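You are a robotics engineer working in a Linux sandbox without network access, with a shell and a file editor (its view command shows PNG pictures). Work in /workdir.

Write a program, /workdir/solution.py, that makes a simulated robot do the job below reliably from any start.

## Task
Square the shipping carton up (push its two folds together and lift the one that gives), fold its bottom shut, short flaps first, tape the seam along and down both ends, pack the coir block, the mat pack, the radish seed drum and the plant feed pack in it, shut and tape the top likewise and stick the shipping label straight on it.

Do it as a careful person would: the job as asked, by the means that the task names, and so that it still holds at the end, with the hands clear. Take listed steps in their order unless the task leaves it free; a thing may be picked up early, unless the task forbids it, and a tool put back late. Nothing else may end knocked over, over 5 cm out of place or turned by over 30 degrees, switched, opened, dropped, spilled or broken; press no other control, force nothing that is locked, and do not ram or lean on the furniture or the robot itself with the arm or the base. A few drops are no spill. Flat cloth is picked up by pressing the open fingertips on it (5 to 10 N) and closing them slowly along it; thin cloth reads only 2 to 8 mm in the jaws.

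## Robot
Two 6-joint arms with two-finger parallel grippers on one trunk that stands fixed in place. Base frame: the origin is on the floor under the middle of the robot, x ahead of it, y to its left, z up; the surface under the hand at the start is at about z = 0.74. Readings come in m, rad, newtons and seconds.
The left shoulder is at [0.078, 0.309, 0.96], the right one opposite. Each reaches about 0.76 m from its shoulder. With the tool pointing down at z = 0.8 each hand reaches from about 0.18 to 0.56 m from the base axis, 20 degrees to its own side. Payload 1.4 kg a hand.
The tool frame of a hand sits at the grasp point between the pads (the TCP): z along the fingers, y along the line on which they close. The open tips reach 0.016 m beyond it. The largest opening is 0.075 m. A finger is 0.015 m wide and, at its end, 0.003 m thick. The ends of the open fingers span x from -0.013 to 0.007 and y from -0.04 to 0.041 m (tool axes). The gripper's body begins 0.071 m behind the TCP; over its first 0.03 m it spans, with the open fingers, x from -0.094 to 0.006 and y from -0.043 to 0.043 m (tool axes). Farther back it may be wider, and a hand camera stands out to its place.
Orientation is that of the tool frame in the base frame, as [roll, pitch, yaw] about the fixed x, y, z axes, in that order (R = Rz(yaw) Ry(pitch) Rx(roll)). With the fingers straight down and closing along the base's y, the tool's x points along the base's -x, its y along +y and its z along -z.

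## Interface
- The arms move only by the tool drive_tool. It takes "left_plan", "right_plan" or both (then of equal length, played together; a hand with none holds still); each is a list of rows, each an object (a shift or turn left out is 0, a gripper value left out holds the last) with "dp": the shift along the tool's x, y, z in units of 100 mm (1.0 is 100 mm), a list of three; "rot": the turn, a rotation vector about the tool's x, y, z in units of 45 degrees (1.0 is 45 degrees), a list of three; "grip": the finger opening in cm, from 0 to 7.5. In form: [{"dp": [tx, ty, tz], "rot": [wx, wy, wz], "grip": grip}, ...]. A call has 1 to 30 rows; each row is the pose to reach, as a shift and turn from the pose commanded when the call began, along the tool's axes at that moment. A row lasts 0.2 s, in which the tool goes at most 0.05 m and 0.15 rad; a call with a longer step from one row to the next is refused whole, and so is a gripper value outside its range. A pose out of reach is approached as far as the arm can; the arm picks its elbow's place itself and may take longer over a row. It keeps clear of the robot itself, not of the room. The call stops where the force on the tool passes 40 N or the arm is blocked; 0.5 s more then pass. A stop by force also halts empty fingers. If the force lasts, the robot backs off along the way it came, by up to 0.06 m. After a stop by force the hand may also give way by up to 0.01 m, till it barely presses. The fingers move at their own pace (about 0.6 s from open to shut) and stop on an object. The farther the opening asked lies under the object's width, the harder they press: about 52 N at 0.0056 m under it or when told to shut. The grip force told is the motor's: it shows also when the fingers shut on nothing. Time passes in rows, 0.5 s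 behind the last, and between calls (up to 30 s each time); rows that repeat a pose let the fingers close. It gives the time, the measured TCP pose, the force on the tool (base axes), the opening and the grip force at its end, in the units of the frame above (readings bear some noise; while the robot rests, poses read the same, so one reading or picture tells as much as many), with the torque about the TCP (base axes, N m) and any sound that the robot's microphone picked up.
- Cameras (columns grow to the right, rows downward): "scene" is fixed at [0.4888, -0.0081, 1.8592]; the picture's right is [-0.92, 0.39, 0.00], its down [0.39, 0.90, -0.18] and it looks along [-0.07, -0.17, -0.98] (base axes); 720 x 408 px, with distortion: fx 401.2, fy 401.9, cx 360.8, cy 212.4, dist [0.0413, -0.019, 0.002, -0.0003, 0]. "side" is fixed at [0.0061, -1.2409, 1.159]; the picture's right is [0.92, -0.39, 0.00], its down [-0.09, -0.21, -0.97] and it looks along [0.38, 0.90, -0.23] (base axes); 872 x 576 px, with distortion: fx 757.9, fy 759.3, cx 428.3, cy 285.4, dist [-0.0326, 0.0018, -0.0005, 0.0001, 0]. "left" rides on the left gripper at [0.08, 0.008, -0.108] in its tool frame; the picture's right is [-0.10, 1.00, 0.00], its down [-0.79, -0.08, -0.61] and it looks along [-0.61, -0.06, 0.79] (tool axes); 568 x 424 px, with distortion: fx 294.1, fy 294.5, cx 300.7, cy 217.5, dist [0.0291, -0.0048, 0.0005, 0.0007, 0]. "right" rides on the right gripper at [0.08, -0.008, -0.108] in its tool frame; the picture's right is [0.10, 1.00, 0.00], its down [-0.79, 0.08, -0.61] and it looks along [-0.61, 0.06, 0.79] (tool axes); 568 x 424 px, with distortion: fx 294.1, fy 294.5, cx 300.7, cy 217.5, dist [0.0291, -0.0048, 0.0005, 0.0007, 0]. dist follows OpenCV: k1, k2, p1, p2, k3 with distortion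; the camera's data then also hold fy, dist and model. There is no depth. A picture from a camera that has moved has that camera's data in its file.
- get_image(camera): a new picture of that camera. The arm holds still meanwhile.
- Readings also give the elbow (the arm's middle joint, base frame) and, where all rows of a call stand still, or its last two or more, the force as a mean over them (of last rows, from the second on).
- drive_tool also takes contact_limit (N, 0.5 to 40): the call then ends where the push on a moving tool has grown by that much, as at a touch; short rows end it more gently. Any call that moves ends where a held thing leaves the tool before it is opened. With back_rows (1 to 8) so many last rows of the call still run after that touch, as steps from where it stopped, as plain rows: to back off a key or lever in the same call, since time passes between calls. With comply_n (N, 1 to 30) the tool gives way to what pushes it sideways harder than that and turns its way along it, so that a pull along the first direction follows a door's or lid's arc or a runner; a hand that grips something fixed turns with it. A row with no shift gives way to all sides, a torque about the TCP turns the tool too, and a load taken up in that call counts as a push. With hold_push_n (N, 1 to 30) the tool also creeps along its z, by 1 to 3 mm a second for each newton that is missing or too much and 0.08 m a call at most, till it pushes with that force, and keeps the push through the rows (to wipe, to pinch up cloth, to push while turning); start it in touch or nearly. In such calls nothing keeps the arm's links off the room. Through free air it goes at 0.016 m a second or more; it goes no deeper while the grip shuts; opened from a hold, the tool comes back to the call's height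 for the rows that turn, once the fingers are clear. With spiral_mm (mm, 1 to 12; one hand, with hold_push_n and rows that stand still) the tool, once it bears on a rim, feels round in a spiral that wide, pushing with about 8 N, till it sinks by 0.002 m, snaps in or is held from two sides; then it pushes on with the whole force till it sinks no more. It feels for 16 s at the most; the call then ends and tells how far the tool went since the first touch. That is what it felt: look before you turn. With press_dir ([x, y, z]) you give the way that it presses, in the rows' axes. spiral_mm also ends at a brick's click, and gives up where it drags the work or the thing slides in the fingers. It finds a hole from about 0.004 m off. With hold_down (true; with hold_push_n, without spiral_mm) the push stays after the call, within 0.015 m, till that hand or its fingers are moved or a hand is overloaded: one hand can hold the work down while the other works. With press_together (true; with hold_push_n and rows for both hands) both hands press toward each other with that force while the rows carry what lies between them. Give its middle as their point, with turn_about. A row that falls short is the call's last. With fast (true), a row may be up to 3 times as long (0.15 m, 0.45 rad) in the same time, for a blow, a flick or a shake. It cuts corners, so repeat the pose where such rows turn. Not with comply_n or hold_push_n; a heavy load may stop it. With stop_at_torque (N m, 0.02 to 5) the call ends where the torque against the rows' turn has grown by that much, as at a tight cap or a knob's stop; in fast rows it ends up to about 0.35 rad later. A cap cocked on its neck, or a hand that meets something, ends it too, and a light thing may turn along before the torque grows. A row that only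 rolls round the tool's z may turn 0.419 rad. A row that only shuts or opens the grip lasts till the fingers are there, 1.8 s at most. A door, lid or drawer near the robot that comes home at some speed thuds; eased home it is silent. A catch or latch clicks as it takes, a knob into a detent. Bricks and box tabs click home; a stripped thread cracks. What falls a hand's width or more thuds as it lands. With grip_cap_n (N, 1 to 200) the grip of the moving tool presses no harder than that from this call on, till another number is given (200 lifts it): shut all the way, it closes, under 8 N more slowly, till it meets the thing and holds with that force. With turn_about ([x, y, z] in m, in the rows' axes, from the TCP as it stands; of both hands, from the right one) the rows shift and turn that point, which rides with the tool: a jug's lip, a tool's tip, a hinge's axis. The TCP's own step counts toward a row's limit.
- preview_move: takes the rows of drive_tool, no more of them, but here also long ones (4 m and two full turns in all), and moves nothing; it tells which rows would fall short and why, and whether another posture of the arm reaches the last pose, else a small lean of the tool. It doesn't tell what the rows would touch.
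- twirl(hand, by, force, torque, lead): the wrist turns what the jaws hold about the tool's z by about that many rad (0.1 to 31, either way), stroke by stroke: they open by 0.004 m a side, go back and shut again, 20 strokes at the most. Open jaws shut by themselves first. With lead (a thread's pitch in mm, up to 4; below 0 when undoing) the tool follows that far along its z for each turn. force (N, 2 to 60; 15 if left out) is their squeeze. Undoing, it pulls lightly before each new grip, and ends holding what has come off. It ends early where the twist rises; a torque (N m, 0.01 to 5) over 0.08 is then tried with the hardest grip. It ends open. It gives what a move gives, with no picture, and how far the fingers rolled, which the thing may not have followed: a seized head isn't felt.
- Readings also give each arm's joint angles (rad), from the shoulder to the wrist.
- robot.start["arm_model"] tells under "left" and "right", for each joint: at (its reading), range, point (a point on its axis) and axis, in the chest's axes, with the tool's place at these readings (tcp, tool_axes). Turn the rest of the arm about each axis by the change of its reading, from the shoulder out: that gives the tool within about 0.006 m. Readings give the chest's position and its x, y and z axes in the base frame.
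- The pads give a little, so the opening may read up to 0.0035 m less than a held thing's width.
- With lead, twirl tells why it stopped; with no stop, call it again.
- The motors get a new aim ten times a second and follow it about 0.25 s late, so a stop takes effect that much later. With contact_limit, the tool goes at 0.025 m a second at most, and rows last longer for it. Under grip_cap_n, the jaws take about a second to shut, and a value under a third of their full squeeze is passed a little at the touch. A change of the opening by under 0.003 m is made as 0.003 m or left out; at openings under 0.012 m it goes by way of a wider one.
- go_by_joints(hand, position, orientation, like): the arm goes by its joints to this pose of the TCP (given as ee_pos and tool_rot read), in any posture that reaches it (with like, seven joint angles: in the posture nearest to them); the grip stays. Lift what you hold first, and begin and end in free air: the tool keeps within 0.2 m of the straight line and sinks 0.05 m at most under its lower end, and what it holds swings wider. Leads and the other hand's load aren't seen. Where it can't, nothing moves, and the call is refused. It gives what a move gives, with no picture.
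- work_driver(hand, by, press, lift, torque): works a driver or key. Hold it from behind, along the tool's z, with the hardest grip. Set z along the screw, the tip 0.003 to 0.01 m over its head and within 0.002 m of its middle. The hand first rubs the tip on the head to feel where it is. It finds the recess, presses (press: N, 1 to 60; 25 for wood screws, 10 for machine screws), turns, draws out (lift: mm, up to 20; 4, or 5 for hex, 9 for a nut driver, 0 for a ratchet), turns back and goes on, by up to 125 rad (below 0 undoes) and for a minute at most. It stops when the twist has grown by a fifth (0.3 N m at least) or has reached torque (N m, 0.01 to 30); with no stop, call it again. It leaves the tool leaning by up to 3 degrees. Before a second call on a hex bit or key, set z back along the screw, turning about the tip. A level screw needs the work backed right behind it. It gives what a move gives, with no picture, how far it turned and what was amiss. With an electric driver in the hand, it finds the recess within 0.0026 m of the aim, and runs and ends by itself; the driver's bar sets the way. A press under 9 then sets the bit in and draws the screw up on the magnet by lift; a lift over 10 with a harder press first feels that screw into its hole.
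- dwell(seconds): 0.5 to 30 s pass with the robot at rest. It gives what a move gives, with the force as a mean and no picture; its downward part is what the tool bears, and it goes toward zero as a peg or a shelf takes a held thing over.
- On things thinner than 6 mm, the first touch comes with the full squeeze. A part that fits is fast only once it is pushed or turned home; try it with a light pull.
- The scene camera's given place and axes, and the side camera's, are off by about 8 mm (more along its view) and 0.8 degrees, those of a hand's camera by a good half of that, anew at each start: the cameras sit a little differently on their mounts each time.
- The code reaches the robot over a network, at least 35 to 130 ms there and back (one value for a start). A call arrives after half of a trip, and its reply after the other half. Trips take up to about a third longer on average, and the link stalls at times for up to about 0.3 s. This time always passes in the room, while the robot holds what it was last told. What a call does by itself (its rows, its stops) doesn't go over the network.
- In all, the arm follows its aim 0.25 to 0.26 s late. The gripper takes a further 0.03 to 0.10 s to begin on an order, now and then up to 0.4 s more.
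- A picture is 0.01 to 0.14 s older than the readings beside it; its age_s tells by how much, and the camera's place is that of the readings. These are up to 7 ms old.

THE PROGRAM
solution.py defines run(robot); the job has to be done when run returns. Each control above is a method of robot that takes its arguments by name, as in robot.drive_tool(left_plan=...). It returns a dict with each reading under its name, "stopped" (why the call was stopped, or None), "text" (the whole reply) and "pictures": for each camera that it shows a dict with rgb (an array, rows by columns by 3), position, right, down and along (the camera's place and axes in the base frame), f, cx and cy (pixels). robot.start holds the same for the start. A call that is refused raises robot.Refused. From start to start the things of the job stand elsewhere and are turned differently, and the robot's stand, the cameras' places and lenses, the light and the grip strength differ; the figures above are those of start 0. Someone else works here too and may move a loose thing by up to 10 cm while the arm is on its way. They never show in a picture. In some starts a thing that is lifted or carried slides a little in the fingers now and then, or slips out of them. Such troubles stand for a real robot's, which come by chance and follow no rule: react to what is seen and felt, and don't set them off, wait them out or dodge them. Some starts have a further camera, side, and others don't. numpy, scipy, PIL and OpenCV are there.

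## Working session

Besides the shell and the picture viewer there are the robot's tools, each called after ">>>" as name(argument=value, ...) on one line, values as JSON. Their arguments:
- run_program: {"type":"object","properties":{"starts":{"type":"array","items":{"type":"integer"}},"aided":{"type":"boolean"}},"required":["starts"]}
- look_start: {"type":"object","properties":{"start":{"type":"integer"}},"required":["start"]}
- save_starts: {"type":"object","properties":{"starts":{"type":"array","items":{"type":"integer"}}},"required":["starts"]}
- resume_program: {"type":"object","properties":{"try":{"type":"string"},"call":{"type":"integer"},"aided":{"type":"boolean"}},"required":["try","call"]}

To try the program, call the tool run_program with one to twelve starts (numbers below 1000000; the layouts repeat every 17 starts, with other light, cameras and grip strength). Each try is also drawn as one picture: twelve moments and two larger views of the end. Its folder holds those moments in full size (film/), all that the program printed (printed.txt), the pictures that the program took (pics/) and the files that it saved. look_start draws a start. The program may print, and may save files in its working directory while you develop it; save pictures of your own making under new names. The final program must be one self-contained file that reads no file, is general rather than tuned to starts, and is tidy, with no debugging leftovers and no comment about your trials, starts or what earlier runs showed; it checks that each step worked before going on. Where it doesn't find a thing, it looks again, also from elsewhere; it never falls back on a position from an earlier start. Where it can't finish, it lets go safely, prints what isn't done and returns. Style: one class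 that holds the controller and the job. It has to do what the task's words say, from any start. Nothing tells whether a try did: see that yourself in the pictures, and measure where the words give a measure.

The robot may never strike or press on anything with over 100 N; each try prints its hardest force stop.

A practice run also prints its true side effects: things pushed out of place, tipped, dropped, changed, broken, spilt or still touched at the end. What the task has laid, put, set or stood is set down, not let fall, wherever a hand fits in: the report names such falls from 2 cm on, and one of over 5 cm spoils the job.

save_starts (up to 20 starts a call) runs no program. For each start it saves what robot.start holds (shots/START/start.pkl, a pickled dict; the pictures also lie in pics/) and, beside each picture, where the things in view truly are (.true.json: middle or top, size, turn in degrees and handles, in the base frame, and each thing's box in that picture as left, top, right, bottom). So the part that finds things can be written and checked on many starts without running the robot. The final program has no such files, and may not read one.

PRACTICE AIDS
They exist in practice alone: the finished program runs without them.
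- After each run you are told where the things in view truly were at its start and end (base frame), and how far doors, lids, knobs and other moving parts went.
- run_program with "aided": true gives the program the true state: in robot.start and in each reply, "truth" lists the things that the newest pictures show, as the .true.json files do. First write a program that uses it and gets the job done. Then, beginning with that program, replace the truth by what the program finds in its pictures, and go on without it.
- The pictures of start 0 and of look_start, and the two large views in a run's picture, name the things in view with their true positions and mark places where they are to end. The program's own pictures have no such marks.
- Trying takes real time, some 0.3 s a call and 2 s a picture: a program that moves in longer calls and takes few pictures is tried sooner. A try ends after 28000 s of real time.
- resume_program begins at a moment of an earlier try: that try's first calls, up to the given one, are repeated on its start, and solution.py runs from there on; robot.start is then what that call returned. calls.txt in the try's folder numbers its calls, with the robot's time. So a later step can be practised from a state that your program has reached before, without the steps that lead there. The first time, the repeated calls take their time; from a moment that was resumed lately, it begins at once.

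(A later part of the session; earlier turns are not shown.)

```bash
cd /workdir; cat src/80_job.py; cat mk; cat fin; cat S
```

```text
    # ------------------------------------------------------------ the job

    def lay_out(self, goal):
        """Slides the flat carton toward where both hands can square it. A wide turn has to wait till it is there."""
        carton = self.things["carton"]
        if goal.R[:, 0] @ carton.R[:, 0] < cos(70) and norm(goal.p - carton.p) > 0.1:
            goal = changed(goal, R=carton.R)
        self.slide("carton", goal, {hand: vec(0, 0.1 * side, 0.007) for hand, side in SIDE.items()})

    def squaring_steps(self, goal):
        while not np.allclose(np.c_[goal.p, goal.R], np.c_[self.things["carton"].p, self.things["carton"].R]):
            self.lay_out(goal)
        self.square_up()
        self.carry_carton(-1, self.work.spot, -90)

    def closing_steps(self, work):
        self.note("carton", Record(kind="carton", angle=88, flaps={}, p=vec(*work.spot, self.table_z + HEIGHT / 2 + FLAP), R=rot(Z, -90) @ rot(X, -90)))
        for end in (-1, 1):
            self.fold_flaps()
            self.carry_carton(end, work.spot, work.yaw)
            self.fold_flaps()
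            self.stow("right")
            self.bear_gun(WORKING_GRASP)
            self.hold_flaps()
            self.tape_seam()
            self.unload("right")
            if end < 0:
                self.tumble(work)
                self.tumble(work)
                self.carry_carton(1, work.spot, -90)
        gun = self.things["gun"]
        gaps = [box_distance(gun.p + GUN_BALLS[:, :3] @ gun.R.T, box) - GUN_BALLS[:, 3] for box in solid(self.things["carton"])]
        self.rehearsal.gap = min(self.rehearsal.gap, np.min(gaps) - 0.015)

    def plan_work(self):
        """Chooses where and how turned the carton is to be closed, by going through the steps in thought."""
        choices = sorted(product((0.425, 0.41, 0.44), np.arange(-0.21, 0.1, 0.03), (0, -5, 5)),
                         key=lambda c: abs(c[0] - 0.425) + abs(c[1] + 0.025) + abs(c[2]) / 250)
        self.zones["work"] = best = cheapest(lambda work: self.rehearse(Packer.closing_steps, work),
                                             [Record(spot=vec(x, y), yaw=min(-21 + 100 * y, -22) + turn) for x, y, turn in choices], 1.5)
        self.work = best.choice
        log('   work', self.work.spot, self.work.yaw, best.cost, best.room, best.gap, best.apart, best.why)

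    def plan_squaring(self):
        """Chooses where to square the carton: where it lies if that will do, else as near there as may be."""
        carton = self.things["carton"]

        def effort(goal):
            return norm(goal.p - carton.p) / 0.2 + abs(wrap(heading(goal.R[:, 0]) - heading(carton.R[:, 0]))) / 60

        goals = [changed(carton, p=vec(x, side * y, carton.p[2]), R=rot(Z, side * yaw))
                 for x, y, yaw, side in product((0.34, 0.37, 0.4, 0.43, 0.46), np.arange(0, 0.3, 0.04), range(80, 121, 10), (-1, 1))]
        goals = sorted((goal for goal in goals if effort(goal) > 0.2 and carton.angle < 5 and self.inside_table(goal.p) > 0.1), key=effort)[:200]
        self.zones["squaring"] = best = cheapest(lambda goal: self.rehearse(Packer.squaring_steps, goal, effort(goal) / 2), [carton] + goals,
                                                 1 + 1.5 * self.tries["sliding the flat carton"])
        log('   squaring', best.choice.p, heading(best.choice.R[:, 0]), effort(best.choice), best.cost, best.room, best.gap, best.apart, best.why)
        return best.choice

    def tape(self):
        """Presses the long flaps down and tapes the seam."""
        self.take_gun(WORKING_GRASP)
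        self.hold_flaps()
        if self.tape_seam():
            self.taped.add(self.lid().end)
        self.stow("left", outward=20)
        self.put_down("right", self.arms["right"].load.thing)

    def next_step(self):
        """What has to be done now, going by what was last seen: its name, the method and its arguments."""
        carton, gun, end = self.things["carton"], self.things["gun"], 1 if self.taped else -1
        part = "top" if end > 0 else "bottom"

        def angles(walls):
            return [carton.flaps.get((wall, end), 0) for wall in walls]

        def folded(walls):
            return min(angles(walls)) > (35 if walls is LONG else 66)

        if len(self.taped) < 2:
            self.zones.pop("squaring", None)
            unsquared = abs(carton.R[2, 2]) > 0.5 and carton.angle < 68
            goal = self.plan_squaring() if unsquared else carton
            parking = self.plan_parking()
            for name in self.in_the_way():
                return f"moving the {name} aside", self.relocate, name
            if parking is not gun:
                return "laying the tape gun ready", self.shift_gun, parking
            if goal is not carton:
                return "sliding the flat carton", self.lay_out, goal
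            if unsquared:
                return "squaring the carton", self.square_up, self.tries["squaring the carton"] % 3 != 1
            if end * carton.R[2, 1] < 0.5 and abs(carton.R[2, 2]) < 0.5:
                task = f"tipping the carton onto its {'end' if abs(carton.R[2, 1]) > 0.5 else 'bottom'}"
                return task, self.tumble, self.work, 90, (0, 4, -4, 7, -7)[self.tries[task] % 5]
            yaw = self.work.yaw if folded(SHORT) else -90
            astray = norm(carton.p[:2] - self.work.spot) / 0.012 + abs(wrap(heading(carton.R[:, 0]) - yaw, 180)) / 6
            if folded(LONG) and astray > 4:
                return "setting the carton straight", self.tumble, self.work, 0
            if end * carton.R[2, 1] < 0.5 or astray > (2.5 if folded(SHORT) and not folded(LONG) else 4):
                return f"standing the carton {part} up at {yaw:.0f} degrees", self.carry_carton, end, self.work.spot, yaw
            if max(angles(LONG)) > 7 + 2 * self.tries[f"opening the {part}"] and min(angles(SHORT)) < 15:
                return f"opening the {part}", self.spread_flaps
            for name in SLOTS:
                if end > 0 and name in self.things:
                    self.zones.clear()
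                    return f"packing the {name}", self.pack, name
            if not folded(LONG):
                return f"folding the {part}'s {'long' if folded(SHORT) else 'short'} flaps", self.fold_flaps
            return f"taping the {part}", self.tape
        if norm(gun.p - self.gun_home.p) > 0.02 or gun.R[:, 0] @ self.gun_home.R[:, 0] < cos(8):
            return "putting the tape gun back", self.shift_gun, self.gun_home
        if not self.label:
            return "sticking the label on", self.stick_label
        return None

    def recover(self):
        """After a step has gone wrong: puts back what is still held, lets go of the carton and backs away."""
        for hand, arm in sorted(self.arms.items(), key=lambda item: not item[1].load):
            pose = self.pose(hand)
            if arm.load and self.gap(hand) < arm.load.width - 0.012:
                self.missed = arm.load.thing.kind
                self.fallen.add(self.missed)
                self.release(hand, changed(arm.load.thing, p=vec(*pose.p[:2], arm.load.thing.p[2])), 0.03)
            with suppress(Trouble):
                self.move(0.06, **{one: self.pose(one) for one in ([hand] if arm.load else SIDE)})
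                if not arm.load:
                    self.unload(hand)
                    self.set_grip(hand, max(self.gap(hand), 0.015))
                self.move(0.06, **{hand: self.raised(hand, pose, 0.04)})
            if not arm.in_step:
                self.resync(hand)
            if arm.load:
                self.put_down(hand, arm.load.thing)
        self.stow(*sorted(SIDE, key=lambda hand: -self.aim(hand).p[2]), outward=20)

    def do_job(self):
        try:
            self.persist("surveying the table", self.survey)
            self.mark('cal')
            self.plan_work()
            self.work_on()
            print("The carton is packed, taped and labelled.")
        except Trouble as trouble:
            left = {"the bottom": -1 not in self.taped, **{f"packing the {name}": name not in self.packed for name in GOODS},
                    "the top": 1 not in self.taped, "the label": not self.label}
            print(f"Stopped, because {trouble}. Not done: {', '.join(filter(left.get, left))}.")
            log('EXC', trouble, self.where(trouble))
        self.attempt("clearing the hands", self.stow, *SIDE)

    def persist(self, task, *step):
        if not any(self.attempt(task, *step) for _ in range(3)):
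            raise Trouble(f"{task} does not work")

    def attempt(self, task, method, *arguments):
        """Does one step; tells whether it went through without trouble."""
        try:
            method(*arguments)
            return True
        except Trouble as trouble:
            print(f"While {task}: {trouble}.")
            log('TROUBLE', trouble, self.where(trouble))
        for _ in range(3):
            self.seed += 1
            with suppress(Trouble):
                self.recover()
                break
        return False

    def work_on(self):
        while step := self.next_step():
            task, before = step[0], self.things["carton"]
            self.tries[task] += 1
            if self.tries[task] > 7:
                raise Trouble(f"{task} does not work")
            log('>>', task)
            self.attempt(*step)
            self.persist("looking at the carton", self.observe, before)
            if self.missed:
                self.persist(f"looking for the {self.missed}", self.hunt, self.missed)
                self.missed = None
            self.mark(task)
#!/bin/bash
# mk STARTS|- job files : builds the dev solution.py and dry-runs it
cd /workdir; cat src/[0-8]*.py > lib.py; cat lib.py dev.py ${@:2} > solution.py; [ $1 = - ] && python3 -m py_compile solution.py || ./dry.py $1 2>&1 | tail -${TAIL:-6}
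#!/bin/bash
# builds the final solution.py
cd /workdir; cat src/*.py | grep -vE '^\s*(log\(|self\.pic\(|self\.lab\(|self\.mark\()' > solution.py; python3 -m py_compile solution.py; wc solution.py
#!/bin/bash
# S [run] : step-level log of the last (or given) run
d=$(ls -d /workdir/runs/${1:-}* | tail -1); grep -E "^(>>|==|TROUBLE|EXC|DONE|real)|   (carton|confirm|guesses|work|squaring|calibrated|check)|stopped :" $d/log.txt | sed 's/^== \([0-9]*\).*/   =\1/; s/(the readings are from after the stop)//; s/play:[0-9]* //g; s/send:[0-9]* *//g; s/a move was cut short: //' | grep -v "! stopped" | cut -c1-${CUT:-170}
```

```bash
cd /workdir; cat src/30_control.py
```

```text
# ---------------------------------------------------------------- the robot and its job

class Packer:
    """The controller of both arms, and the job."""

    def __init__(self, robot):
        self.robot = robot
        self.reading = robot.start
        self.rehearsal = None
        self.arms = {}
        for hand in SIDE:
            self.arms[hand] = Record(
                q=self.joints(hand), command=self.read_pose(hand), in_step=True, lag=FRICTION_LAG.copy(),
                slack=np.zeros(6), bias=np.zeros(6), error=np.zeros(13), grip=robot.start[hand + "_finger_gap"],
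                push=ZERO, contact=TIP, load=None, weight=0.0, weight_at=ZERO, held=np.zeros((0, 4)))
        self.table, self.table_z = None, 0.74
        self.things, self.zones = {}, {}
        self.mounts = {camera: np.zeros(6) for camera in ("left", "right", "scene")}
        self.lenses = {}
        self.first_view = [self.view(camera, robot.start["pictures"][camera]) for camera in self.mounts][-1]
        self.work = self.gun_home = self.missed = self.label = None
        self.heard, self.tape_force = "", 7.0
        self.taped, self.fallen, self.packed, self.tries, self.seed = set(), set(), {}, Counter(), 0

    # ------------------------------------------------------------ readings

    def read_pose(self, hand):
        R = Rotation.from_euler("xyz", self.reading[hand + "_tool_rot"]).as_matrix()
        return np.array(self.reading[hand + "_ee_pos"], float), R

    def joints(self, hand):
        return self.arms[hand].q if self.rehearsal else inverse(*self.read_pose(hand), hand)[0]

    def pose(self, hand):
        """Where the tool is."""
        return Way(*true_forward(self.joints(hand), hand, self.arms[hand].error))

    def tip(self, hand):
        pose = self.pose(hand)
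        return pose.p + pose.R @ TIP

    def aim(self, hand):
        """Where the tool was last told to be."""
        arm = self.arms[hand]
        return Way(*true_forward(arm.q, hand, arm.error), arm.grip, arm.push)

    def gap(self, hand):
        return self.arms[hand].grip if self.rehearsal else self.reading[hand + "_finger_gap"]

    # ------------------------------------------------------------ motion

    def spring_offset(self, hand, q, push):
        """How far the soft joints must be driven past q to bear the load and give the push."""
        arm = self.arms[hand]
        torque = joint_torques(q, hand, arm.weight_at, arm.weight * Z) if arm.weight else 0
        return (torque + (joint_torques(q, hand, arm.contact, push) if np.any(push) else 0)) / STIFFNESS

    def move(self, speed=0.12, joints=False, hold=0, **ways):
        """Moves one or both hands through their ways, in straight lines or by the joints."""
        ways = {hand: way if isinstance(way, list) else [way] for hand, way in ways.items()}
        legs = max(map(len, ways.values()))
        for hand, given in ways.items():
            ways[hand] = [self.aim(hand)]
            for way in given + given[-1:] * (legs - len(given)):
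                ways[hand].append(way if way.grip is not None else way._replace(grip=ways[hand][-1].grip))

        def state(hand, at):
            leg, error = min(int(at), legs - 1), self.arms[hand].error
            (a, b), part = ways[hand][leg:leg + 2], at - leg
            if joints:
                q, room = true_inverse(b.p, b.R, hand, error)
                first = true_inverse(a.p, a.R, hand, error)[0] if leg else self.arms[hand].q
                q = first + part * (q - first)
            else:
                q, room = true_inverse(a.p + part * (b.p - a.p), a.R @ spin(part * unspin(a.R.T @ b.R)), hand, error)
            if room < -0.03:
                raise Trouble(f"the {hand} hand cannot reach that far")
            return q, a.grip + part * (b.grip - a.grip), a.push + part * (b.push - a.push)

        if self.rehearsal:
            return self.imagine({hand: [state(hand, leg + 1) for leg in range(legs)] for hand in ways})
        marks, spans = np.linspace(0, legs, 4 * legs + 1), 0.01
        for hand in ways:
            q = np.array([q + self.spring_offset(hand, q, push) / 2 for q, _, push in (state(hand, m) for m in marks)])
            p, R = forward(q, hand)
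            turns = np.maximum(norm(unspin(np.swapaxes(R[:-1], 1, 2) @ R[1:])), np.abs(np.diff(q, axis=0)).max(1) / 1.5)
            spans = np.maximum(spans, np.maximum(norm(np.diff(p, axis=0)) / speed, turns / min(0.62, 0.2 + 3 * speed)))
        times = np.r_[0, np.cumsum(spans)]
        pace = np.r_[0.6, np.ones(max(0, int(np.ceil(times[-1] / 0.2 - 1.6)))), 0.7, 0.3, np.zeros(hold)]
        steps = np.interp(np.cumsum(pace) / pace.sum() * times[-1], times, marks)
        self.play({hand: [state(hand, at) for at in steps] for hand in ways})

    def play(self, states, **options):
        """Drives through rows of (joint angles, grip, push), leading each joint by its friction."""
        if self.rehearsal:
            return self.imagine(states)
        paths = {hand: [] for hand in states}
        for row in zip(*states.values()):
            ends, cuts = {}, 1
            for hand, (q, grip, push) in zip(states, row):
                arm = self.arms[hand]
                arm.slack = np.clip(arm.slack + np.clip((q - arm.q) / (0.15 * DEG), -1.2, 1.2), -1, 1)
                arm.bias = arm.bias * np.exp(-np.abs(q - arm.q).max() / 0.3)
                lead = q + arm.slack * arm.lag + arm.bias + self.spring_offset(hand, q, push)
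                p, R = forward(np.clip(lead, Q_LOW + vec(0, 0, 0.3, 0, 0, 0) + 0.01, Q_HIGH - 0.01), hand)
                p0, R0 = (paths[hand] or [arm.command])[-1][:2]
                turn = unspin(R0.T @ R)
                ends[hand] = p0, R0, p - p0, turn, None if grip == arm.grip and not options else grip
                cuts = max(cuts, int(max(norm(p - p0) / 0.049, norm(turn) / 0.146)) + 1)
                arm.q, arm.grip, arm.push = q, grip, push
            for hand, (p, R, shift, turn, grip) in ends.items():
                paths[hand] += [(p + shift * k / cuts, R @ spin(turn * k / cuts), grip) for k in range(1, cuts + 1)]
        count = max(map(len, paths.values()))
        for chunk in np.array_split(np.arange(count), -(-count // 30)):
            self.send({hand: [path[k] for k in chunk] for hand, path in paths.items()}, options)

    def send(self, paths, options):
        plans = {}
        for hand, path in paths.items():
            p0, R0 = self.arms[hand].command
            plans[hand + "_plan"] = [
                {"dp": (R0.T @ (p - p0) * 10).tolist(), "rot": (unspin(R0.T @ R) / (45 * DEG)).tolist(),
                 **({} if grip is None else {"grip": float(np.clip(100 * grip, 0, 7.5))})} for p, R, grip in path]
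        try:
            self.reading = self.robot.drive_tool(**plans, **options)
        except self.robot.Refused as refusal:
            raise Trouble(f"a move was refused: {refusal}") from None
        self.heard += str(self.reading.get("heard", ""))
        fault = self.reading["stopped"] or next((key for key in self.reading if "out of reach" in key), None)
        for hand, path in paths.items():
            self.arms[hand].command = path[-1][:2]
        if not fault:
            return
        for hand, arm in self.arms.items():
            stopped = hand in paths or f"({hand} hand)" in fault
            arm.in_step = stopped and "measured one" in fault
            if stopped:
                arm.command, arm.q = self.read_pose(hand), self.joints(hand)
                arm.slack, arm.bias, arm.push = np.zeros(6), np.zeros(6), ZERO
        raise Trouble(f"a move was cut short: {fault}")

    def resync(self, hand):
        """After a stop, makes the robot's commanded pose a known one again. Needs free air."""
        arm = self.arms[hand]
        p, R = forward(arm.q, hand)
        try:
            self.reading = self.robot.go_by_joints(hand=hand, position=p.tolist(), like=np.insert(arm.q, 2, 0).tolist(),
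                                                   orientation=Rotation.from_matrix(R).as_euler("xyz").tolist())
        except self.robot.Refused:
            return
        arm.command, arm.in_step = (p, R), not self.reading["stopped"]

    def settle(self, *hands):
        """Takes out what the joints of free hands still lag behind."""
        for hand in hands:
            arm = self.arms[hand]
            miss = arm.q - self.joints(hand)
            way = np.sign(miss) * (np.abs(miss) > 0.12 * DEG)
            arm.bias = arm.bias + miss * (way * arm.slack > 0.9)
            arm.slack = np.where(way != 0, way, arm.slack)
        self.play({hand: [(self.arms[hand].q, self.arms[hand].grip, self.arms[hand].push)] * 2 for hand in hands})

    def shift(self, hand, by, speed=0.12, push=ZERO, grip=None):
        aim = self.aim(hand)
        self.move(speed, **{hand: Way(aim.p + by, aim.R, grip, push)})

    def set_grip(self, hand, opening, force=200):
        """Opens or shuts the fingers; whether they then hold something is for the caller to check."""
        arm = self.arms[hand]
        with suppress(Trouble):
            self.play({hand: [(arm.q, opening, arm.push)]}, grip_cap_n=force)

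    def wait(self, seconds):
        if not self.rehearsal:
            self.reading = self.robot.dwell(seconds=seconds)

    # ------------------------------------------------------------ planning

    def rehearse(self, steps, choice, cost=0.0):
        """Goes through steps in thought, on a table without the goods. Tells how awkward they are and what they sweep."""
        twin = copy(self)
        twin.arms, twin.things = deepcopy(self.arms), {name: thing for name, thing in self.things.items() if name not in GOODS}
        twin.rehearsal = run = Record(room=1, gap=1, apart=1, balls=[], boxes=[], carton=self.things["carton"], choice=choice)
        steps(twin, choice)
        balls = np.vstack(run.balls)
        lack = np.maximum(1 - vec(run.room / 0.15, run.gap / 0.015, run.apart / 0.015), 0)
        return changed(run, cost=cost + 5 * lack @ lack, balls=balls[balls[:, 2] - balls[:, 3] < self.table_z + 0.08])

    def imagine(self, states):
        run = self.rehearsal
        for hand, rows in states.items():
            arm = self.arms[hand]
            q = np.array([row[0] for row in rows])
            arm.q, arm.grip, arm.push = rows[-1]
            balls = self.balls(hand, q)
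            run.room = min(run.room, true_inverse(*true_forward(q, hand, arm.error), hand, arm.error)[1].min())
            run.gap = min(run.gap, self.clearance(hand, balls, ignore=("table", "carton", "gun", "arm")).min())
            run.balls.append(balls.reshape(-1, 4))
        run.apart = min(run.apart, ball_gap(self.balls("left"), self.balls("right")))
        self.imagine_carton()

    def imagine_carton(self):
        run, carton = self.rehearsal, self.things["carton"]
        if carton is run.carton:
            return
        run.carton, boxes = carton, solid(carton)
        points = np.vstack([lattice(box, 5) for box in boxes])
        run.gap = min(run.gap, self.inside_table(carton.p) - 0.05 - 0.03 * abs(carton.R[2, 1]),
                      *[box_distance(points, box).min() for box in ROBOT_BODY + solid(self.things["feeder"]) + solid(self.things["leaflet"])])
        run.boxes += boxes

    def note(self, name, *stages):
        """Keeps track of the poses that a thing goes through."""
        for stage in stages:
            self.things[name] = stage
            if self.rehearsal:
                self.imagine_carton()

    def zone_gap(self, points):
        """How far points are from what the steps to come will sweep."""
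        gap = np.ones(points.shape[:-1])
        for zone in self.zones.values():
            for box in zone.boxes:
                gap = np.minimum(gap, box_distance(points, box))
            for ball in zone.balls:
                gap = np.minimum(gap, norm(points - ball[:3]) - ball[3])
        return gap

    def free_room(self, points, ignore):
        boxes = [box for name, thing in self.things.items() if name not in ignore for box in solid(thing)]
        return np.min([self.zone_gap(points), self.inside_table(points), *[box_distance(points, box) for box in boxes]], 0)

    def inside_table(self, points):
        return (TABLE / 2 - np.abs((points - self.table.p) @ self.table.R)[..., :2]).min(-1)

    def balls(self, hand, q=None, grip=None):
        """Balls that fill an arm and what it holds; those of the fingers and of the held thing come last."""
        arm = self.arms[hand]
        local = link_balls(hand, self.gap(hand) if grip is None else grip)
        local[-1] = np.vstack([local[-1], arm.held])
        parts = []
        q = inverse(*true_forward(arm.q if q is None else q, hand, arm.error), hand)[0]
        for (origin, R), part in zip(links(q, hand), local):
            centres = origin[..., None, :] + part[:, :3] @ np.swapaxes(R, -1, -2)
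            parts.append(np.concatenate([centres, np.broadcast_to(part[:, 3:], centres[..., :1].shape)], -1))
        return np.concatenate(parts, -2)

    def clearance(self, hand, balls, touch=(), ignore=(), extra=()):
        """Gap to the surroundings. The fingers and what they hold may meet the things named in touch."""
        centres, radii = balls[..., :3], balls[..., 3]
        blunt = balls.shape[-2] - FINGER_BALLS - len(self.arms[hand].held)
        gaps = [(box_distance(centres[..., 5:, :], box) - radii[..., 5:]).min(-1) - 0.005 for box in ROBOT_BODY]
        if "table" not in ignore:
            gaps.append((centres[..., 2] - radii - self.table_z)[..., :blunt if "table" in touch else None].min(-1) + 0.005)
        solids = [(box, name in touch) for name, thing in self.things.items() if name not in ignore
                  for box in solid(thing)] + [(box, True) for box in extra]
        for box, touched in solids:
            some = slice(5, blunt if touched else None)
            gaps.append((box_distance(centres[..., some, :], box) - radii[..., some]).min(-1))
        if "arm" not in ignore:
            gaps.append(ball_gap(balls, self.balls(OTHER[hand])) - 0.01)
        return np.min(gaps, 0)

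    def rate(self, hand, p, R, grip=0.0, cost=0.0, touch=(), ignore=(), extra=None, ample=0.03, spare=0.3):
        """Costs of candidate runs of tool poses (candidates by steps); extra holds further boxes for each step."""
        p, R = np.broadcast_to(p, R.shape[:-1]), R
        q, room = true_inverse(p, R, hand, self.arms[hand].error)
        room = room.min(1) - (np.abs(np.diff(q, axis=1)).max((1, 2), initial=0) > 1.5)
        cost = cost + 4 * np.maximum(1 - room / spare, 0) ** 2
        keep = np.flatnonzero(room > 0.03)
        if not len(keep):
            raise Trouble(f"no pose of the {hand} hand reaches there")
        keep = keep[np.argsort(cost[keep])[:600]]
        balls = self.balls(hand, q[keep], grip)
        if extra is None:
            gap = self.clearance(hand, balls, touch, ignore).min(1)
        else:
            gap = np.min([self.clearance(hand, balls[:, k], touch, ignore, more) for k, more in enumerate(extra)], 0)
        cost = cost[keep] + 6 * np.maximum(1 - gap / ample, 0) ** 2
        return [Record(index=keep[k], cost=cost[k], gap=gap[k], room=room[keep[k]], balls=balls[k],
                       ways=[Way(*pose) for pose in zip(p[keep[k]], R[keep[k]])]) for k in np.argsort(cost)[:60]]

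    def easer(self, hand, ways, pitches, skews=(0,), tilts=(0,)):
        """A function that turns poses about the fingertips, as little as the arm needs to get through the given ones."""
        skew, tilt, pitch = grid(skews, tilts, pitches)
        before, after = rot(Z, skew), rot(X, tilt) @ rot(Y, pitch)
        R = before[:, None] @ np.array([way.R for way in ways]) @ after[:, None]
        k = self.rate(hand, np.array([way.p + way.R @ TIP for way in ways]) - R @ TIP, R, ways[0].grip,
                      (skew ** 2 + tilt ** 2 + pitch ** 2 / 2) / 20 ** 2, ignore=("table", "carton", "arm"), ample=0.02, spare=0.2)[0].index
        return lambda way: by_tip(way.p + way.R @ TIP, before[k] @ way.R @ after[k], way.grip, way.push)

    def route(self, hand, goal, grip):
        """Joint angles on a clear way to the goal."""
        start, random = self.arms[hand].q, np.random.default_rng(self.seed)
        ends = self.clearance(hand, self.balls(hand, np.array([start, goal]), grip))

        def clear(q, want):
            need = np.minimum(*(gap - 0.004 + want * norm(q - end) for gap, end in zip(ends, (start, goal))))
            return self.clearance(hand, self.balls(hand, q, grip)) > np.minimum(need, want)

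        def passable(a, b, want):
            return clear(np.linspace(a, b, 4 + int(np.abs(b - a).max() / 0.07)), want).all()

        for want in (0.03, 0.02, 0.008):
            if passable(start, goal, want):
                return [goal]
            vias = start + random.uniform(-0.4, 1.4, (500, 1)).clip(0, 1) * (goal - start)
            vias = vias + random.uniform(0.08, 0.6, (500, 1)) * random.normal(vec(0, -0.9, 0, 0, 0, 0), 0.8, (500, 6))
            vias = np.clip(vias, Q_LOW + vec(0.1, 0.1, 0.5, 0.1, 0.1, 0.1), Q_HIGH - 0.1)
            p, R = forward(vias, hand)
            vias = vias[(p[:, 0] > 0.05) & (np.abs(p[:, 1]) < 0.75) & (p[:, 2] < 1.35) & (norm(inverse(p, R, hand)[0] - vias) < 0.01)]
            nodes = np.vstack([start, goal, vias[clear(vias, want)][:150]])
            lengths, checked = norm((nodes[:, None] - nodes) * vec(1, 1, 1, 0.7, 0.7, 0.7)) + 0.2, set()
            for _ in range(400):
                before, path = dijkstra(lengths, indices=1, return_predecessors=True)[1], [0]
                while path[-1] > 1 or len(path) == 1:
                    path.append(before[path[-1]])
                if path[-1] < 0:
                    break
                for a, b in sorted(set(zip(path, path[1:])) - checked, key=min):
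                    if not passable(nodes[a], nodes[b], want):
                        lengths[a, b] = lengths[b, a] = np.inf
                        break
                    checked.add((a, b))
                else:
                    return list(nodes[path[1:]])
        raise Trouble(f"no clear way for the {hand} hand")

    def travel(self, **goals):
        """Brings one hand, or one after the other, through free air to a pose."""
        for hand, goal in goals.items():
            arm = self.arms[hand]
            q, room = true_inverse(goal.p, goal.R, hand, arm.error)
            if room < 0:
                raise Trouble(f"the {hand} hand cannot reach that far")
            if not arm.in_step:
                self.resync(hand)
            route = [q] if self.rehearsal else self.route(hand, q, max(self.gap(hand), goal.grip or 0))
            ways = [Way(*true_forward(via, hand, arm.error)) for via in route[:-1]] + [goal]
            self.move(0.21, joints=True, **{hand: ways})

    def make_way(self, hand, balls):
        if ball_gap(self.balls(hand), balls).min() < 0.08:
            self.stow(hand, outward=20)

    def stow(self, *hands, outward=75):
        """Folds arms away to their sides."""
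        for hand in hands:
            q = vec(-outward * DEG, -0.35, 2.0, 0.9, np.pi / 2, 0)
            if np.abs(q - self.arms[hand].q).max() > 0.05:
                self.travel(**{hand: Way(*true_forward(q, hand, self.arms[hand].error))})
```

```bash
cd /workdir; ls runs | tail -20; cat tl; grep -n "tape_track" -A22 src/10_shapes.py | head -40; ./tl 072_start12 | head -70
```

```text
071_start10
071_start2
071_start3
071_start4
071_start6
071_start7
071_start8
071_start9
072_start0
072_start1
072_start11
072_start12
072_start13
072_start14
072_start15
072_start16
073_start11
074_start11
075_start11
076_start11
#!/bin/bash
d=$(ls -d /workdir/runs/${1:-}* | tail -1); sed -n '/check roller/,/check tape\|TROUBLE/p' $d/log.txt | grep -E "^   (roll|hover|landed|check)|TROUB|box" | sed 's/0\.0*\([1-9]\)/.\0/g; s/\.0\././g; s/, /,/g; s/b:[0-9,-]* //' | tr -s ' ' | tr '\n' '|'; echo
38:def tape_track(at):
39-    """The roller's way up the far wall, along the seam and down the near wall, measured from the lid's middle.
40-
41-    Gives the roller's axis, the way ahead, the way into the card and the lean of the gun's handle.
42-    """
43-    end, radius = 0.0985, 0.022
44-    bend = radius * np.pi / 2
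45-    R = rot(Y, np.interp(at, (-end - bend, -end, end, end + bend), (90, 0, 0, -90)))
46-    point = radius * R[:, 2] - np.clip(at, -end, end) * X - (0.008 + max(abs(at) - end - bend, 0)) * Z
47-    return point, -R[:, 0], -R[:, 2], np.interp(at, (-0.02, end + 0.02), (-5, 45))
48-
49-
50-def solid(thing):
51-    """Boxes that fill a thing. A carton has its origin in its middle, the gun in its handle, the rest on the table."""
52-    if thing.kind == "carton":
53-        boxes = carton_plates(thing).values()
54-        if thing.angle < 5:
55-            boxes = [Box(ZERO, vec((LENGTH + WIDTH) / 2, HEIGHT / 2 + FLAP, 0.006), EYE)]
56-    elif thing.kind == "gun":
57-        boxes = [Box(ZERO, vec(0.061, 0.011, 0.017), EYE), Box(ROLL, vec(0.05, 0.05, 0.029), EYE),
58-                 Box(vec(0.2, -0.02, 0), vec(0.048, 0.018, 0.029), rot(Z, -25))]
59-    elif thing.kind == "leaflet":
60-        boxes = [Box(vec(0.095, 0, 0.132), vec(0.163, 0.21, 0.004), rot(Y, -55)),
 check roller [0.0,-.009,-.001] .89935917| box t:0,0,1,1 w92 [.401,-.096,.863] y-21 t90| hover [-.001,-.001,-.013]| landed [.085,.005,.014]| hover [-.015,-.001,-.005]| hover [-.015,-.001,-.002]| landed [.116,.003,-.052]| roll -.172 [.12,.004,-.053] [-0.0,-.3,.4] 0,5,9 | box t:0,0,1,1 w92 [.4,-.097,.863] y-21 t90| roll -.154 [.12,.004,-.033] [-0.0,-.5,.7] 0,6,9 rip| roll -.14 [.12,.004,-.017] [-0.0,-.8,.8] 0,6,9 | box t:0,0,1,1 w92 [.4,-.097,.863] y-22 t90| roll -.154 [.121,.004,-.029] [-0.0,-1.1,.9] 0,6,9 | roll -.14 [.12,.003,-.016] [-0.0,-1.3,.9] 0,7,9 rip| roll -.136 [.12,.003,-.014] [-0.0,-1.5,1.1] 0,9,9 | hover [.001,-.002,-.005]| landed [.091,.005,.015]| roll -.091 [.088,.001,.014] [.1,-.1,0.0] -2,8,9 | roll -.067 [.071,.001,.014] [-0.0,-.2,0.0] -1,8,9 rip| roll -.053 [.056,.002,.014] [-.1,-.3,0.0] -2,8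,9 | roll -.067 [.06,-.001,.014] [.1,-.3,0.0] -3,8,9 | roll -.053 [.056,.001,.014] [-0.0,-.4,0.0] -2,8,9 | roll -.04 [.044,.001,.014] [-.2,-.4,0.0] -2,8,9 rip| box t:0,0,1,0 w92 [.4,-.098,.863] y-22 t90| roll -.04 [.042,0.0,.014] [-.1,-0.0,0.0] -3,8,9 | roll -.016 [.015,0.0,.014] [-0.0,-.1,0.0] -3,8,9 rip| roll .008 [-.011,-.001,.014] [.1,-0.0,0.0] -3,8,9 rip| roll .032 [-.031,-0.0,.014] [0.0,0.0,0.0] -2,8,9 rip,rip| roll .056 [-.056,0.0,.014] [0.0,-0.0,0.0] -2,8,9 rip| roll .074 [-.074,-.001,.014] [0.0,.1,0.0] -1,7,9 rip| roll .088 [-.086,-.002,.014] [-0.0,.2,0.0] -1,7,9 rip| box t:0,0,1,1 w92 [.4,-.097,.863] y-22 t90| roll .091 [-.089,-.002,.014] [-.1,.4,0.0] -1,7,9 | hover [.015,-.003,.002]| box t:0,0,1,1 w92 [.4,-.097,.863] y-21 t90| landed [-.117,.006,-.014]| roll .145 [-.12,.004,-.015] [-0.0,-.3,-.3] -4,3,9 rip| box t:0,0,1,0 w92 [.426,-.109,.863] y-17 t90|TROUBLE the roller has left its track tape:1948 tape_seam:1653 roll_tape:1619 press:1610 roller_miss:1587| check roller [0.0,-.01,-.004] .8494483| box t:0,0,0,0 w92 [.427,-.107,.863] y-17 t90| hover [-.001,0.0,-.016]| landed [.084,.002,.011]| box t:0,0,0,0 w92 [.426,-.107,.863] y-17 t90| hover [-.014,.001,.01]| hover [-.012,-0.0,-.001]| landed [.118,.002,-.046]| roll -.172 [.121,.004,-.047] [-0.0,-.3,0.0] 1,4,10 rip| roll -.154 [.12,.003,-.029] [-0.0,-.4,0.0] 0,7,10 rip| box t:0,0,0,0 w92 [.425,-.107,.864] y-17 t90| roll -.14 [.12,.002,-.017] [-0.0,-.6,.2] 0,9,10 | box t:0,0,0,0 w92 [.423,-.107,.865] y-17 t90| roll -.136 [.12,.002,-.013] [-0.0,-.7,.3] 0,12,10 | box t:0,0,0,0 w92 [.426,-.108,.863] y-17 t90| hover [-0.0,-.002,-.007]| landed [.091,.005,.014]| roll -.091 [.088,.001,.014] [.1,-.1,0.0] -3,11,10 | roll -.067 [.071,-0.0,.014] [-.1,-.1,0.0] -3,11,10 rip| roll -.053 [.055,.001,.014] [-.1,-.1,0.0] -3,11,10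 rip| roll -.04 [.042,0.0,.014] [-.2,-.1,0.0] -3,11,10 rip| box t:0,0,0,0 w92 [.425,-.11,.863] y-17 t90| roll -.04 [.039,0.0,.014] [0.0,-0.0,0.0] -4,11,10 | roll -.016 [.013,0.0,.014] [.1,-0.0,0.0] -4,11,10 rip| roll .008 [-.01,-.001,.014] [.2,0.0,0.0] -3,11,10 rip,rip| roll .032 [-.031,-0.0,.014] [.1,0.0,0.0] -3,11,10 rip| roll .056 [-.056,-.001,.014] [.1,.1,0.0] -2,11,10 rip| roll .074 [-.073,-.001,.014] [.1,.2,0.0] -1,10,10 rip| roll .088 [-.088,-.001,.014] [.2,.3,0.0] 0,10,10 rip| roll .091 [-.09,-.002,.014] [.1,.4,0.0] 0,10,10 | hover [.013,-.003,-.001]| landed [-.113,.003,-.013]| box t:0,0,0,0 w92 [.433,-.113,.863] y-16 t90| roll .145 [-.118,-.001,-.014] [-0.0,.1,-.4] -8,2,10 rip| roll .159 [-.12,-.006,-.041] [-0.0,.5,0.0] -11,-1,10 rip| roll .161 [-.12,-.004,-.04] [0.0,.2,.3] -12,-2,10 | roll .171 [-.121,-0.0,-.047] [0.0,.3,.4] -13,-3,10 | check tape True 38 9.0 riprip ripriprip riprip,ripripripriprip riprip| check roller [0.0,-.009,.001] .8953832| box t:90,90,90,90 w89 [.394,-.101,.789] y158 t90| hover [-.002,-.002,-.014]| landed [.085,.003,.012]| hover [-.016,-.002,-.003]| landed [.117,.002,-.05]| roll -.172 [.12,.004,-.051] [-0.0,-.3,.3] -3,5,9 rip| roll -.154 [.12,.002,-.032] [-0.0,-.4,.5] -3,9,9 snap,rip| roll -.14 [.121,.003,-.015] [-0.0,-.7,.5] -3,9,9 | roll -.136 [.12,.003,-.014] [-0.0,-.9,.7] -3,10,9 rip| hover [.002,-.001,-.006]| landed [.093,.007,.015]| roll -.091 [.09,.001,.014] [0.0,-.1,0.0] -5,9,9 rip| roll -.067 [.072,.002,.014] [-.1,-.2,0.0] -4,9,9 rip| roll -.054 [.056,.001,.014] [-.2,-.3,0.0] -4,9,9 | roll -.04 [.042,.001,.014] [-.3,-.4,0.0] -4,9,9 rip| roll -.04 [.041,.001,.014] [-0.0,-0.0,0.0] -5,9,9 | roll -.016 [.018,.002,.014] [-.1,-.2,0.0] -4,9,9 rip| roll .008 [-.007,0.0,.014] [-.1,-.2,0.0] -4,9,9 rip| roll .032 [-.031,-0.0,.014] [-.2,-.2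,0.0] -4,9,9 rip| roll .056 [-.056,-0.0,.014] [-.2,-.1,0.0] -3,9,9 rip| roll .074 [-.074,-.001,.014] [-.2,-.1,0.0] -3,9,9 rip| roll .088 [-.082,.001,.014] [-.3,-.1,0.0] -3,9,9 | roll .091 [-.086,.001,.014] [-.5,-.2,0.0] -2,9,9 rip| hover [.014,-.002,.002]| landed [-.114,.006,-.013]| roll .145 [-.12,.003,-.016] [-0.0,-.2,-.3] -7,4,9 rip| box t:90,90,90,90 w89 [.395,-.101,.789] y158 t90| roll .159 [-.121,-.005,-.039] [0.0,.1,.1] -9,3,9 rip| roll .161 [-.12,-.003,-.039] [0.0,.2,.2] -9,2,9 | roll .171 [-.121,0.0,-.047] [0.0,.2,.3] -9,2,9 | check tape True 38 9.0 rip,riprip ripriprip ripripripripriprip riprip|
```

```bash
cd /workdir; grep -n -B12 "TROUBLE the roller" runs/072_start12/log.txt | cut -c1-230; cat dev.py
```

```text
413- 327 591s R 254,53,1103 e0,-2,0 r0 F4,2,9 g22 [-1,5,7 t90 c92,24,8]
414-      box b:90,90,90,90 t:0,0,1,1 w92 [0.4, -0.097, 0.863] y-22 t90
415-   roll 0.091 [-0.089, -0.002, 0.014] [-0.1, 0.4, 0.0] -1,7,9 
416- 328 595s R 193,80,1056 e-1,3,-1 r1 F2,-1,1 g22 [0,0,5 t89 c93,18,6]
417-   hover [0.015, -0.003, 0.002]
418- 329 597s R 210,72,1062 e-3,2,5 r1 F-3,8,-3 g22 [-2,-2,5 t90 c92,15,5]
419-      box b:90,90,90,90 t:0,0,1,1 w92 [0.4, -0.097, 0.863] y-21 t90
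420-   landed [-0.117, 0.006, -0.014]
421- 330 598s R 215,70,1063 e0,1,4 r1 F-9,4,-9 g22 [-4,-4,5 t90 c89,12,5]
422-   roll 0.145 [-0.12, 0.004, -0.015] [-0.0, -0.3, -0.3] -4,3,9 rip
423- 331 600s R 224,64,1033 e9,-5,-12 r5 F-6,1,1 g22 [-4,-2,5 t87 c90,14,4]
424-      box b:90,90,90,90 t:0,0,1,0 w92 [0.426, -0.109, 0.863] y-17 t90
425:TROUBLE the roller has left its track tape:1948 tape_seam:1653 roll_tape:1619 press:1610 roller_miss:1587


# ======== DEV ========
import pickle, time, traceback, zlib
LOG = None
def log(*a):
    global LOG
    if LOG is None: LOG = open('log.txt', 'w')
    if not QUIET: print(*[np.round(x, 3).tolist() if isinstance(x, (np.ndarray, float, tuple, list)) else x for x in a], file=LOG, flush=True)
QUIET = []
mm = lambda v: ','.join(str(int(round(x * 1000))) for x in v)
NAMES = {'gun': 'green tape gun', 'feeder': 'label feeder', 'carton': 'shipping carton'}
class Spy:
    def __init__(s, robot): s.r = robot; s.n = 0; s.T = {}; s.start = robot.start; s.Refused = robot.Refused; s.now = {}; s.fake = type(robot).__name__ == 'Fake'; s.take(robot.start)
    def take(s, r):
        s.now = {t['name'].replace('shipping carton ', ''): t | {'n': s.n} for t in r.get('truth') or []}; s.T.update(s.now)
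    def __getattr__(s, k):
        def f(**kw):
            s.n += 1; r = getattr(s.r, k)(**kw); s.take(r); return r
        return f
def true_thing(T, k):
    t = T.get(NAMES.get(k, k))
    if not t: return None
    R = rot(Z, t['yaw'] + 90 * (k in ('feeder', 'leaflet'))); p = vec(*t['centre'][:2], t['foot_top_z'][0])
    if k == 'carton': return Record(kind=k, angle=2, flaps={}, R=R, p=p + .006 * Z + 0.075 * R[:, 0])
    return Record(kind=k, size=GOODS.get(k), p=vec(*t['handles'][0]) if k == 'gun' else p - R @ vec(0.0965 * (k == 'leaflet'), 0, 0), R=R)
class Dev(Packer):
    def rehearse(s, *a):
        QUIET.append(1)
        try: return super().rehearse(*a)
        finally: QUIET.pop()
    def imagine(s, states):
        r = s.rehearsal; a = r.room, r.gap, r.apart; super().imagine(states); r.why = getattr(r, 'why', {})
        for k, x, y in zip('rga', a, (r.room, r.gap, r.apart)):
            if y < x: r.why[k] = ''.join(h[0] for h in states) + next(' %s:%d' % (f.name, f.lineno) for f in traceback.extract_stack()[::-1] if f.name not in ('imagine', 'move', 'play', 'travel', 'go', 'shift', 'lift_off'))
    def imagine_carton(s):
        r = s.rehearsal; a = r.gap; super().imagine_carton(); r.why = getattr(r, 'why', {})
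        if r.gap < a: r.why['c'] = round(r.gap, 3).item(), int(r.carton.angle), mm(r.carton.p)
    def send(s, paths, options):
        try: super().send(paths, options)
        except Trouble: s.tell(paths); raise
    def play(s, states, **o):
        if not s.rehearsal: s.near(states)
        super().play(states, **o); s.rehearsal or s.tell(states)
    def near(s, states):
        B = {h: s.balls(h, np.array([r[0] for r in rows]), max(r[1] for r in rows)) for h, rows in states.items()}; o = {}
        for h, b in B.items():
            c, r = b[..., :3], b[..., 3]; blunt = b.shape[-2] - FINGER_BALLS - len(s.arms[h].held)
            o[h[0] + ':table'] = (c[..., 2] - r - s.table_z)[:, :blunt].min()
            o[h[0] + ':body'] = min((box_distance(c[:, 5:], x) - r[:, 5:]).min() for x in ROBOT_BODY)
            o['arms'] = ball_gap(b, B.get(OTHER[h], s.balls(OTHER[h]))).min()
            for k, t in s.things.items():
                n = blunt - 12 if k in ('carton', 'gun') or norm(t.p - c[:, -1]).min() < 0.06 or k == 'feeder' and len(s.taped) == 2 else None
                o[h[0] + ':' + k[:4]] = min((box_distance(c[:, 5:n], x) - r[:, 5:n]).min() for x in solid(t)) + (k == 'carton')
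        o = {k: round(v * 1000) for k, v in o.items() if v < 0.004}
        if o: log('NEAR', [f.name + ':%d' % f.lineno for f in traceback.extract_stack()[::-1] if f.name not in ('near', 'move', 'play', 'go', 'shift', 'lift_off', 'set_grip', 'settle', 'travel', 'grasp', 'release')][0], str(o))
    def tell(s, paths):
        l = s.reading; o = ''
        for h in paths:
            a, b = s.pose(h), s.aim(h)
            o += f" {h[0].upper()} {mm(a.p)} e{mm(a.p - b.p)} r{norm(unspin(a.R @ b.R.T)) / DEG:.0f} F{mm(vec(*l[h + '_ft_force']) / 1000)} g{1000 * s.gap(h):.0f}"
            L = s.arms[h].load; t = L and s.robot.now.get(NAMES.get(L.thing.kind, L.thing.kind))
            if t:
                R = a.R @ L.R.T; p = a.p - R @ L.p
                o += f" [{mm((t['handles'][0] - p if L.thing.kind == 'gun' else t['centre'] - p - R[:, 2] * GOODS[L.thing.kind][2] / 2) @ R)} t{t['tilt']}" + (f" c{mm((t['centre'] - p) @ R)}]" if L.thing.kind == 'gun' else ']')
        log(f" {s.robot.n} {l['clock']:.0f}s{o}")
        for k, v in l.items():
            if not (k.startswith(('left_', 'right_', 'chest')) or k in ('text', 'clock', 'pictures', 'truth', 'arm_model') or 'joints allow' in k or 'stopped in' in k or 'stops so far' in k or v is None or v == 'rip'): log('    !', k, ':', str(v))
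        s.box()
    def box(s):
        T = s.robot.T; f = lambda k: '%d' % T[k]['now'] if k in T else '.'
        o = ' '.join(e[0] + ':' + ','.join(f(f'{w} {e} flap') for w in ('left', 'right', 'front', 'back')) for e in ('bottom', 'top')) + ' w' + f('left wall' if 'left wall' in T else 'right wall')
        b = T.get('shipping carton')
        if b: o += f" {b['centre']} y{b['yaw']:.0f} t{b['tilt']}"
        if T and o != getattr(s, '_o', None): log('      box', o)
        s._o = o
    def tell_spot(s, k, f, sure):
        t = true_thing(s.robot.T, k); o = f"{k[:4]} {f.score:.2f}/{f.seen:.1f}" + ' NO' * (not sure) + (' SIZE ' + mm(f.size) if k in GOODS and any(f.size != GOODS[k]) else '')
        per = 360 if k in ('gun', 'feeder') else 180 if k not in GOODS or GOODS[k][0] > GOODS[k][1] else 1e-3 if 'drum' in k else 90
        return o + ('' if not f.score else f" err {mm((f.p - t.p) @ t.R)} {wrap(heading(f.R[:, 0]) - heading(t.R[:, 0]), per):.0f}" if t else f" at {mm(f.p[:2])} {heading(f.R[:, 0]):.0f}")
    def tell_carton(s, c):
        T = {k: t for k, t in s.robot.T.items() if t.get('n', 0) > s.robot.n - 6}; P = dict(zip(carton_plates(c), placed(carton_plates(c).values(), c.p, c.R)))
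        E = [P[w].centre - T[n]['centre'] for w in WALLS for n in [w + ' wall' if w != 'front' else 'shipping carton'] if n in T]; s.box()
        return (f"{c.score:.2f}/{c.count} at {mm(c.p)} y{heading(c.R[:, 0]):.0f} w{c.angle:.0f} " + ' '.join(','.join('%d' % c.flaps.get((w, e), 0) for w in ('left', 'right', 'front', 'back')) for e in (-1, 1))
                + (f" err {mm(np.mean(E, 0))} max {np.abs(E).max() * 1000:.0f}" if E else ''))
    def where(s, e): return ' '.join(f.name + ':%d' % f.lineno for f in traceback.extract_tb(e.__traceback__)[1:])
    def look(s, camera):
        v = super().look(camera); s.keep(v); return v
    def keep(s, v):
        if not s.robot.fake: open(f'view{s.robot.n:04d}_{v.camera}.pk', 'wb').write(zlib.compress(pickle.dumps((changed(v, tints=None, warmth=None, nearness=None, maps={}), s.state() | {'T': s.robot.T})), 1))
    def pic(s, *cs):
        for c in cs:
            try: s.robot.get_image(camera=c)
            except s.robot.Refused: pass
        s.box()
    def state(s): return {k: v for k, v in vars(s).items() if k not in ('robot', 'first_view', 'reading')} | {'zones': {}, 'reading': {k: v for k, v in s.reading.items() if k.startswith(('left_', 'right_', 'clock'))}}
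    def mark(s, name):
        if 'side' in s.robot.start['pictures'] or getattr(s, '_side', 0): s._side = 1; s.pic('side')
        log('==', s.robot.n, name); open(f'mark_{s.robot.n}.pk', 'wb').write(zlib.compress(pickle.dumps((s.robot.n, name, s.state(), s.robot.T))))
        if globals().get('STOP', '~') in name: raise SystemError('stop')
def run(robot):
    t0 = time.time(); spy = Spy(robot); C = globals().get('Dry', Dev)
    try:
        if 'STATE' in globals():
            s = C.__new__(C); spy.n, name, st, T = pickle.loads(zlib.decompress(STATE)); vars(s).update(globals().get('NEW', {}) | st); s.robot = spy; spy.T = T
            if spy.fake:
                for h in SIDE: robot.setp(h, *s.arms[h].command); robot.st[h + '_finger_gap'] = s.gap(h)
            if s.work: s.zones['work'] = s.rehearse(Packer.closing_steps, s.work)
            else: s.plan_work()
            s.work_on(); s.stow(*SIDE)
        else:
            s = C(spy); s.keep(s.first_view); s.do_job()
        if s.label: log('DONE')
    except Exception as e:
        log('EXC', repr(e), Dev.where(0, e)); s.pic('side', 'scene')
    finally:
        log('real', round(time.time() - t0), 'cpu', round(time.process_time()), 'clock', s.reading['clock'])
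```

```bash
cd /workdir; cat ed.py; cat > /tmp/e.py <<'EOF'
import sys; sys.path.insert(0,'/workdir')
from ed import *
sub('''    def roller_arm(self, R, push):''', '''    def guide_gun(self, speed, *ways):
        """Moves the gun, while the left hand holds the carton down and pushes it back against the roller."""
        hold = self.aim("left")
        self.move(speed, right=list(ways), left=[hold._replace(push=vec(*-0.45 * way.push[:2], hold.push[2])) for way in ways])

    def roller_arm(self, R, push):''')
sub('self.move(0.06, right=[self.gun_at(p - 0.011 * way, leans) for', 'self.guide_gun(0.06, *[self.gun_at(p - 0.011 * way, leans) for')
sub('self.move(0.04, right=self.gun_at(point + 0.008 * inward, lean, 1.8 * inward))', 'self.guide_gun(0.04, self.gun_at(point + 0.008 * inward, lean, 1.8 * inward))')
sub('self.move(0.05, right=self.gun_at(point, lean, (target', 'self.guide_gun(0.05, self.gun_at(point, lean, (target')
sub('self.move(0.05, right=self.gun_at(end - blade', 'self.guide_gun(0.05, self.gun_at(end - blade')
sub('''        extra, heard, self.heard = ZERO, "", ""
        press(at)
        for _ in range(16):
            heard, self.heard = heard + self.heard, "rip" if self.rehearsal else ""
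            reached = press(min(at + np.clip((until - at) / 2, 0.014, 0.024), until))
            if "rip" not in self.heard and reached > at + 0.012 and self.tape_force < 9:
                press(at)
                self.tape_force += 1
            elif reached > until - 0.003:
                return heard + self.heard
            else:
                at = reached
''', '''        extra, laid, heard, self.heard = ZERO, at, "", ""
        press(at)
        for _ in range(16):
            heard, self.heard = heard + self.heard, ""
            at = press(min(at + np.clip((until - at) / 2, 0.014, 0.024), until))
            if "rip" in self.heard or self.tape_force > 9 or self.rehearsal:
                laid = at
            if at > laid + 0.021:
                self.tape_force, at = self.tape_force + 1, press(laid)
            elif at > until - 0.003:
                return heard + self.heard
''')
sub('self.heard, self.tape_force = "", 7.0', 'self.heard, self.tape_force = "", 7.5')
EOF
python3 /tmp/e.py; grep -n "guide_gun" src/70_tape.py | cut -c1-150; time ./mk 0,11; for n in 0 11; do grep NEAR /tmp/dry/$n/log.txt | awk '{print $2,$3,$4,$5,$6}' | sort | uniq -c | head -20; done
```

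```text
import glob
def sub(old,new,n=1):
    F=[f for f in glob.glob('/workdir/src/*.py')+['/workdir/dev.py'] if old in open(f).read()]
    c=sum(open(f).read().count(old) for f in F)
    if c!=n: print('!!! MATCHES',c,old[:70]); return
    for f in F: t=open(f).read(); open(f,'w').write(t.replace(old,new))
def put(name,new):
    """replaces a whole def"""
    import re
    for f in glob.glob('/workdir/src/*.py'):
        t=open(f).read(); m=re.search(r'^( *)def '+name+r'\(.*\n((\1 .*)?\n)*',t,re.M)
        if m:
            old=m.group(0).rstrip('\n'); new=new.strip('\n')
            open(f,'w').write(t.replace(old,new) if new else t.replace(m.group(0),'')); return
    print('!!! NO DEF',name)
58:    def guide_gun(self, speed, *ways):
108:        self.guide_gun(0.06, *[self.gun_at(p - 0.011 * way, leans) for p, _, way, leans in map(tape_track, np.linspace(start, at, 6))])
115:        self.guide_gun(0.04, self.gun_at(point + 0.008 * inward, lean, 1.8 * inward))
124:            self.guide_gun(0.05, self.gun_at(point, lean, (target > at) * 0.7 * ahead + (self.tape_force - 1.5 * inward[2]) * inward + extra))
173:            self.guide_gun(0.05, self.gun_at(end - blade * X, lean, 3 * X - Z))
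The carton is packed, taped and labelled.
0 410 25 steps DONE real 163 cpu 162 clock 866.0
The carton is packed, taped and labelled.
11 377 22 steps DONE real 82 cpu 244 clock 803.3
      1 pick:1774 {'r:table': 1}  
      2 pick:1775 {'r:table': 1}  
      1 put_down:1794 {'r:table': 2}  
      1 put_down:1796 {'r:table': 2}  
      1 put_down:1797 {'r:table': 2}  
real	4m5.249s
user	4m3.680s
sys	0m0.315s
```

```bash
cd /workdir; ./mk -
```

```text
(no output)
```

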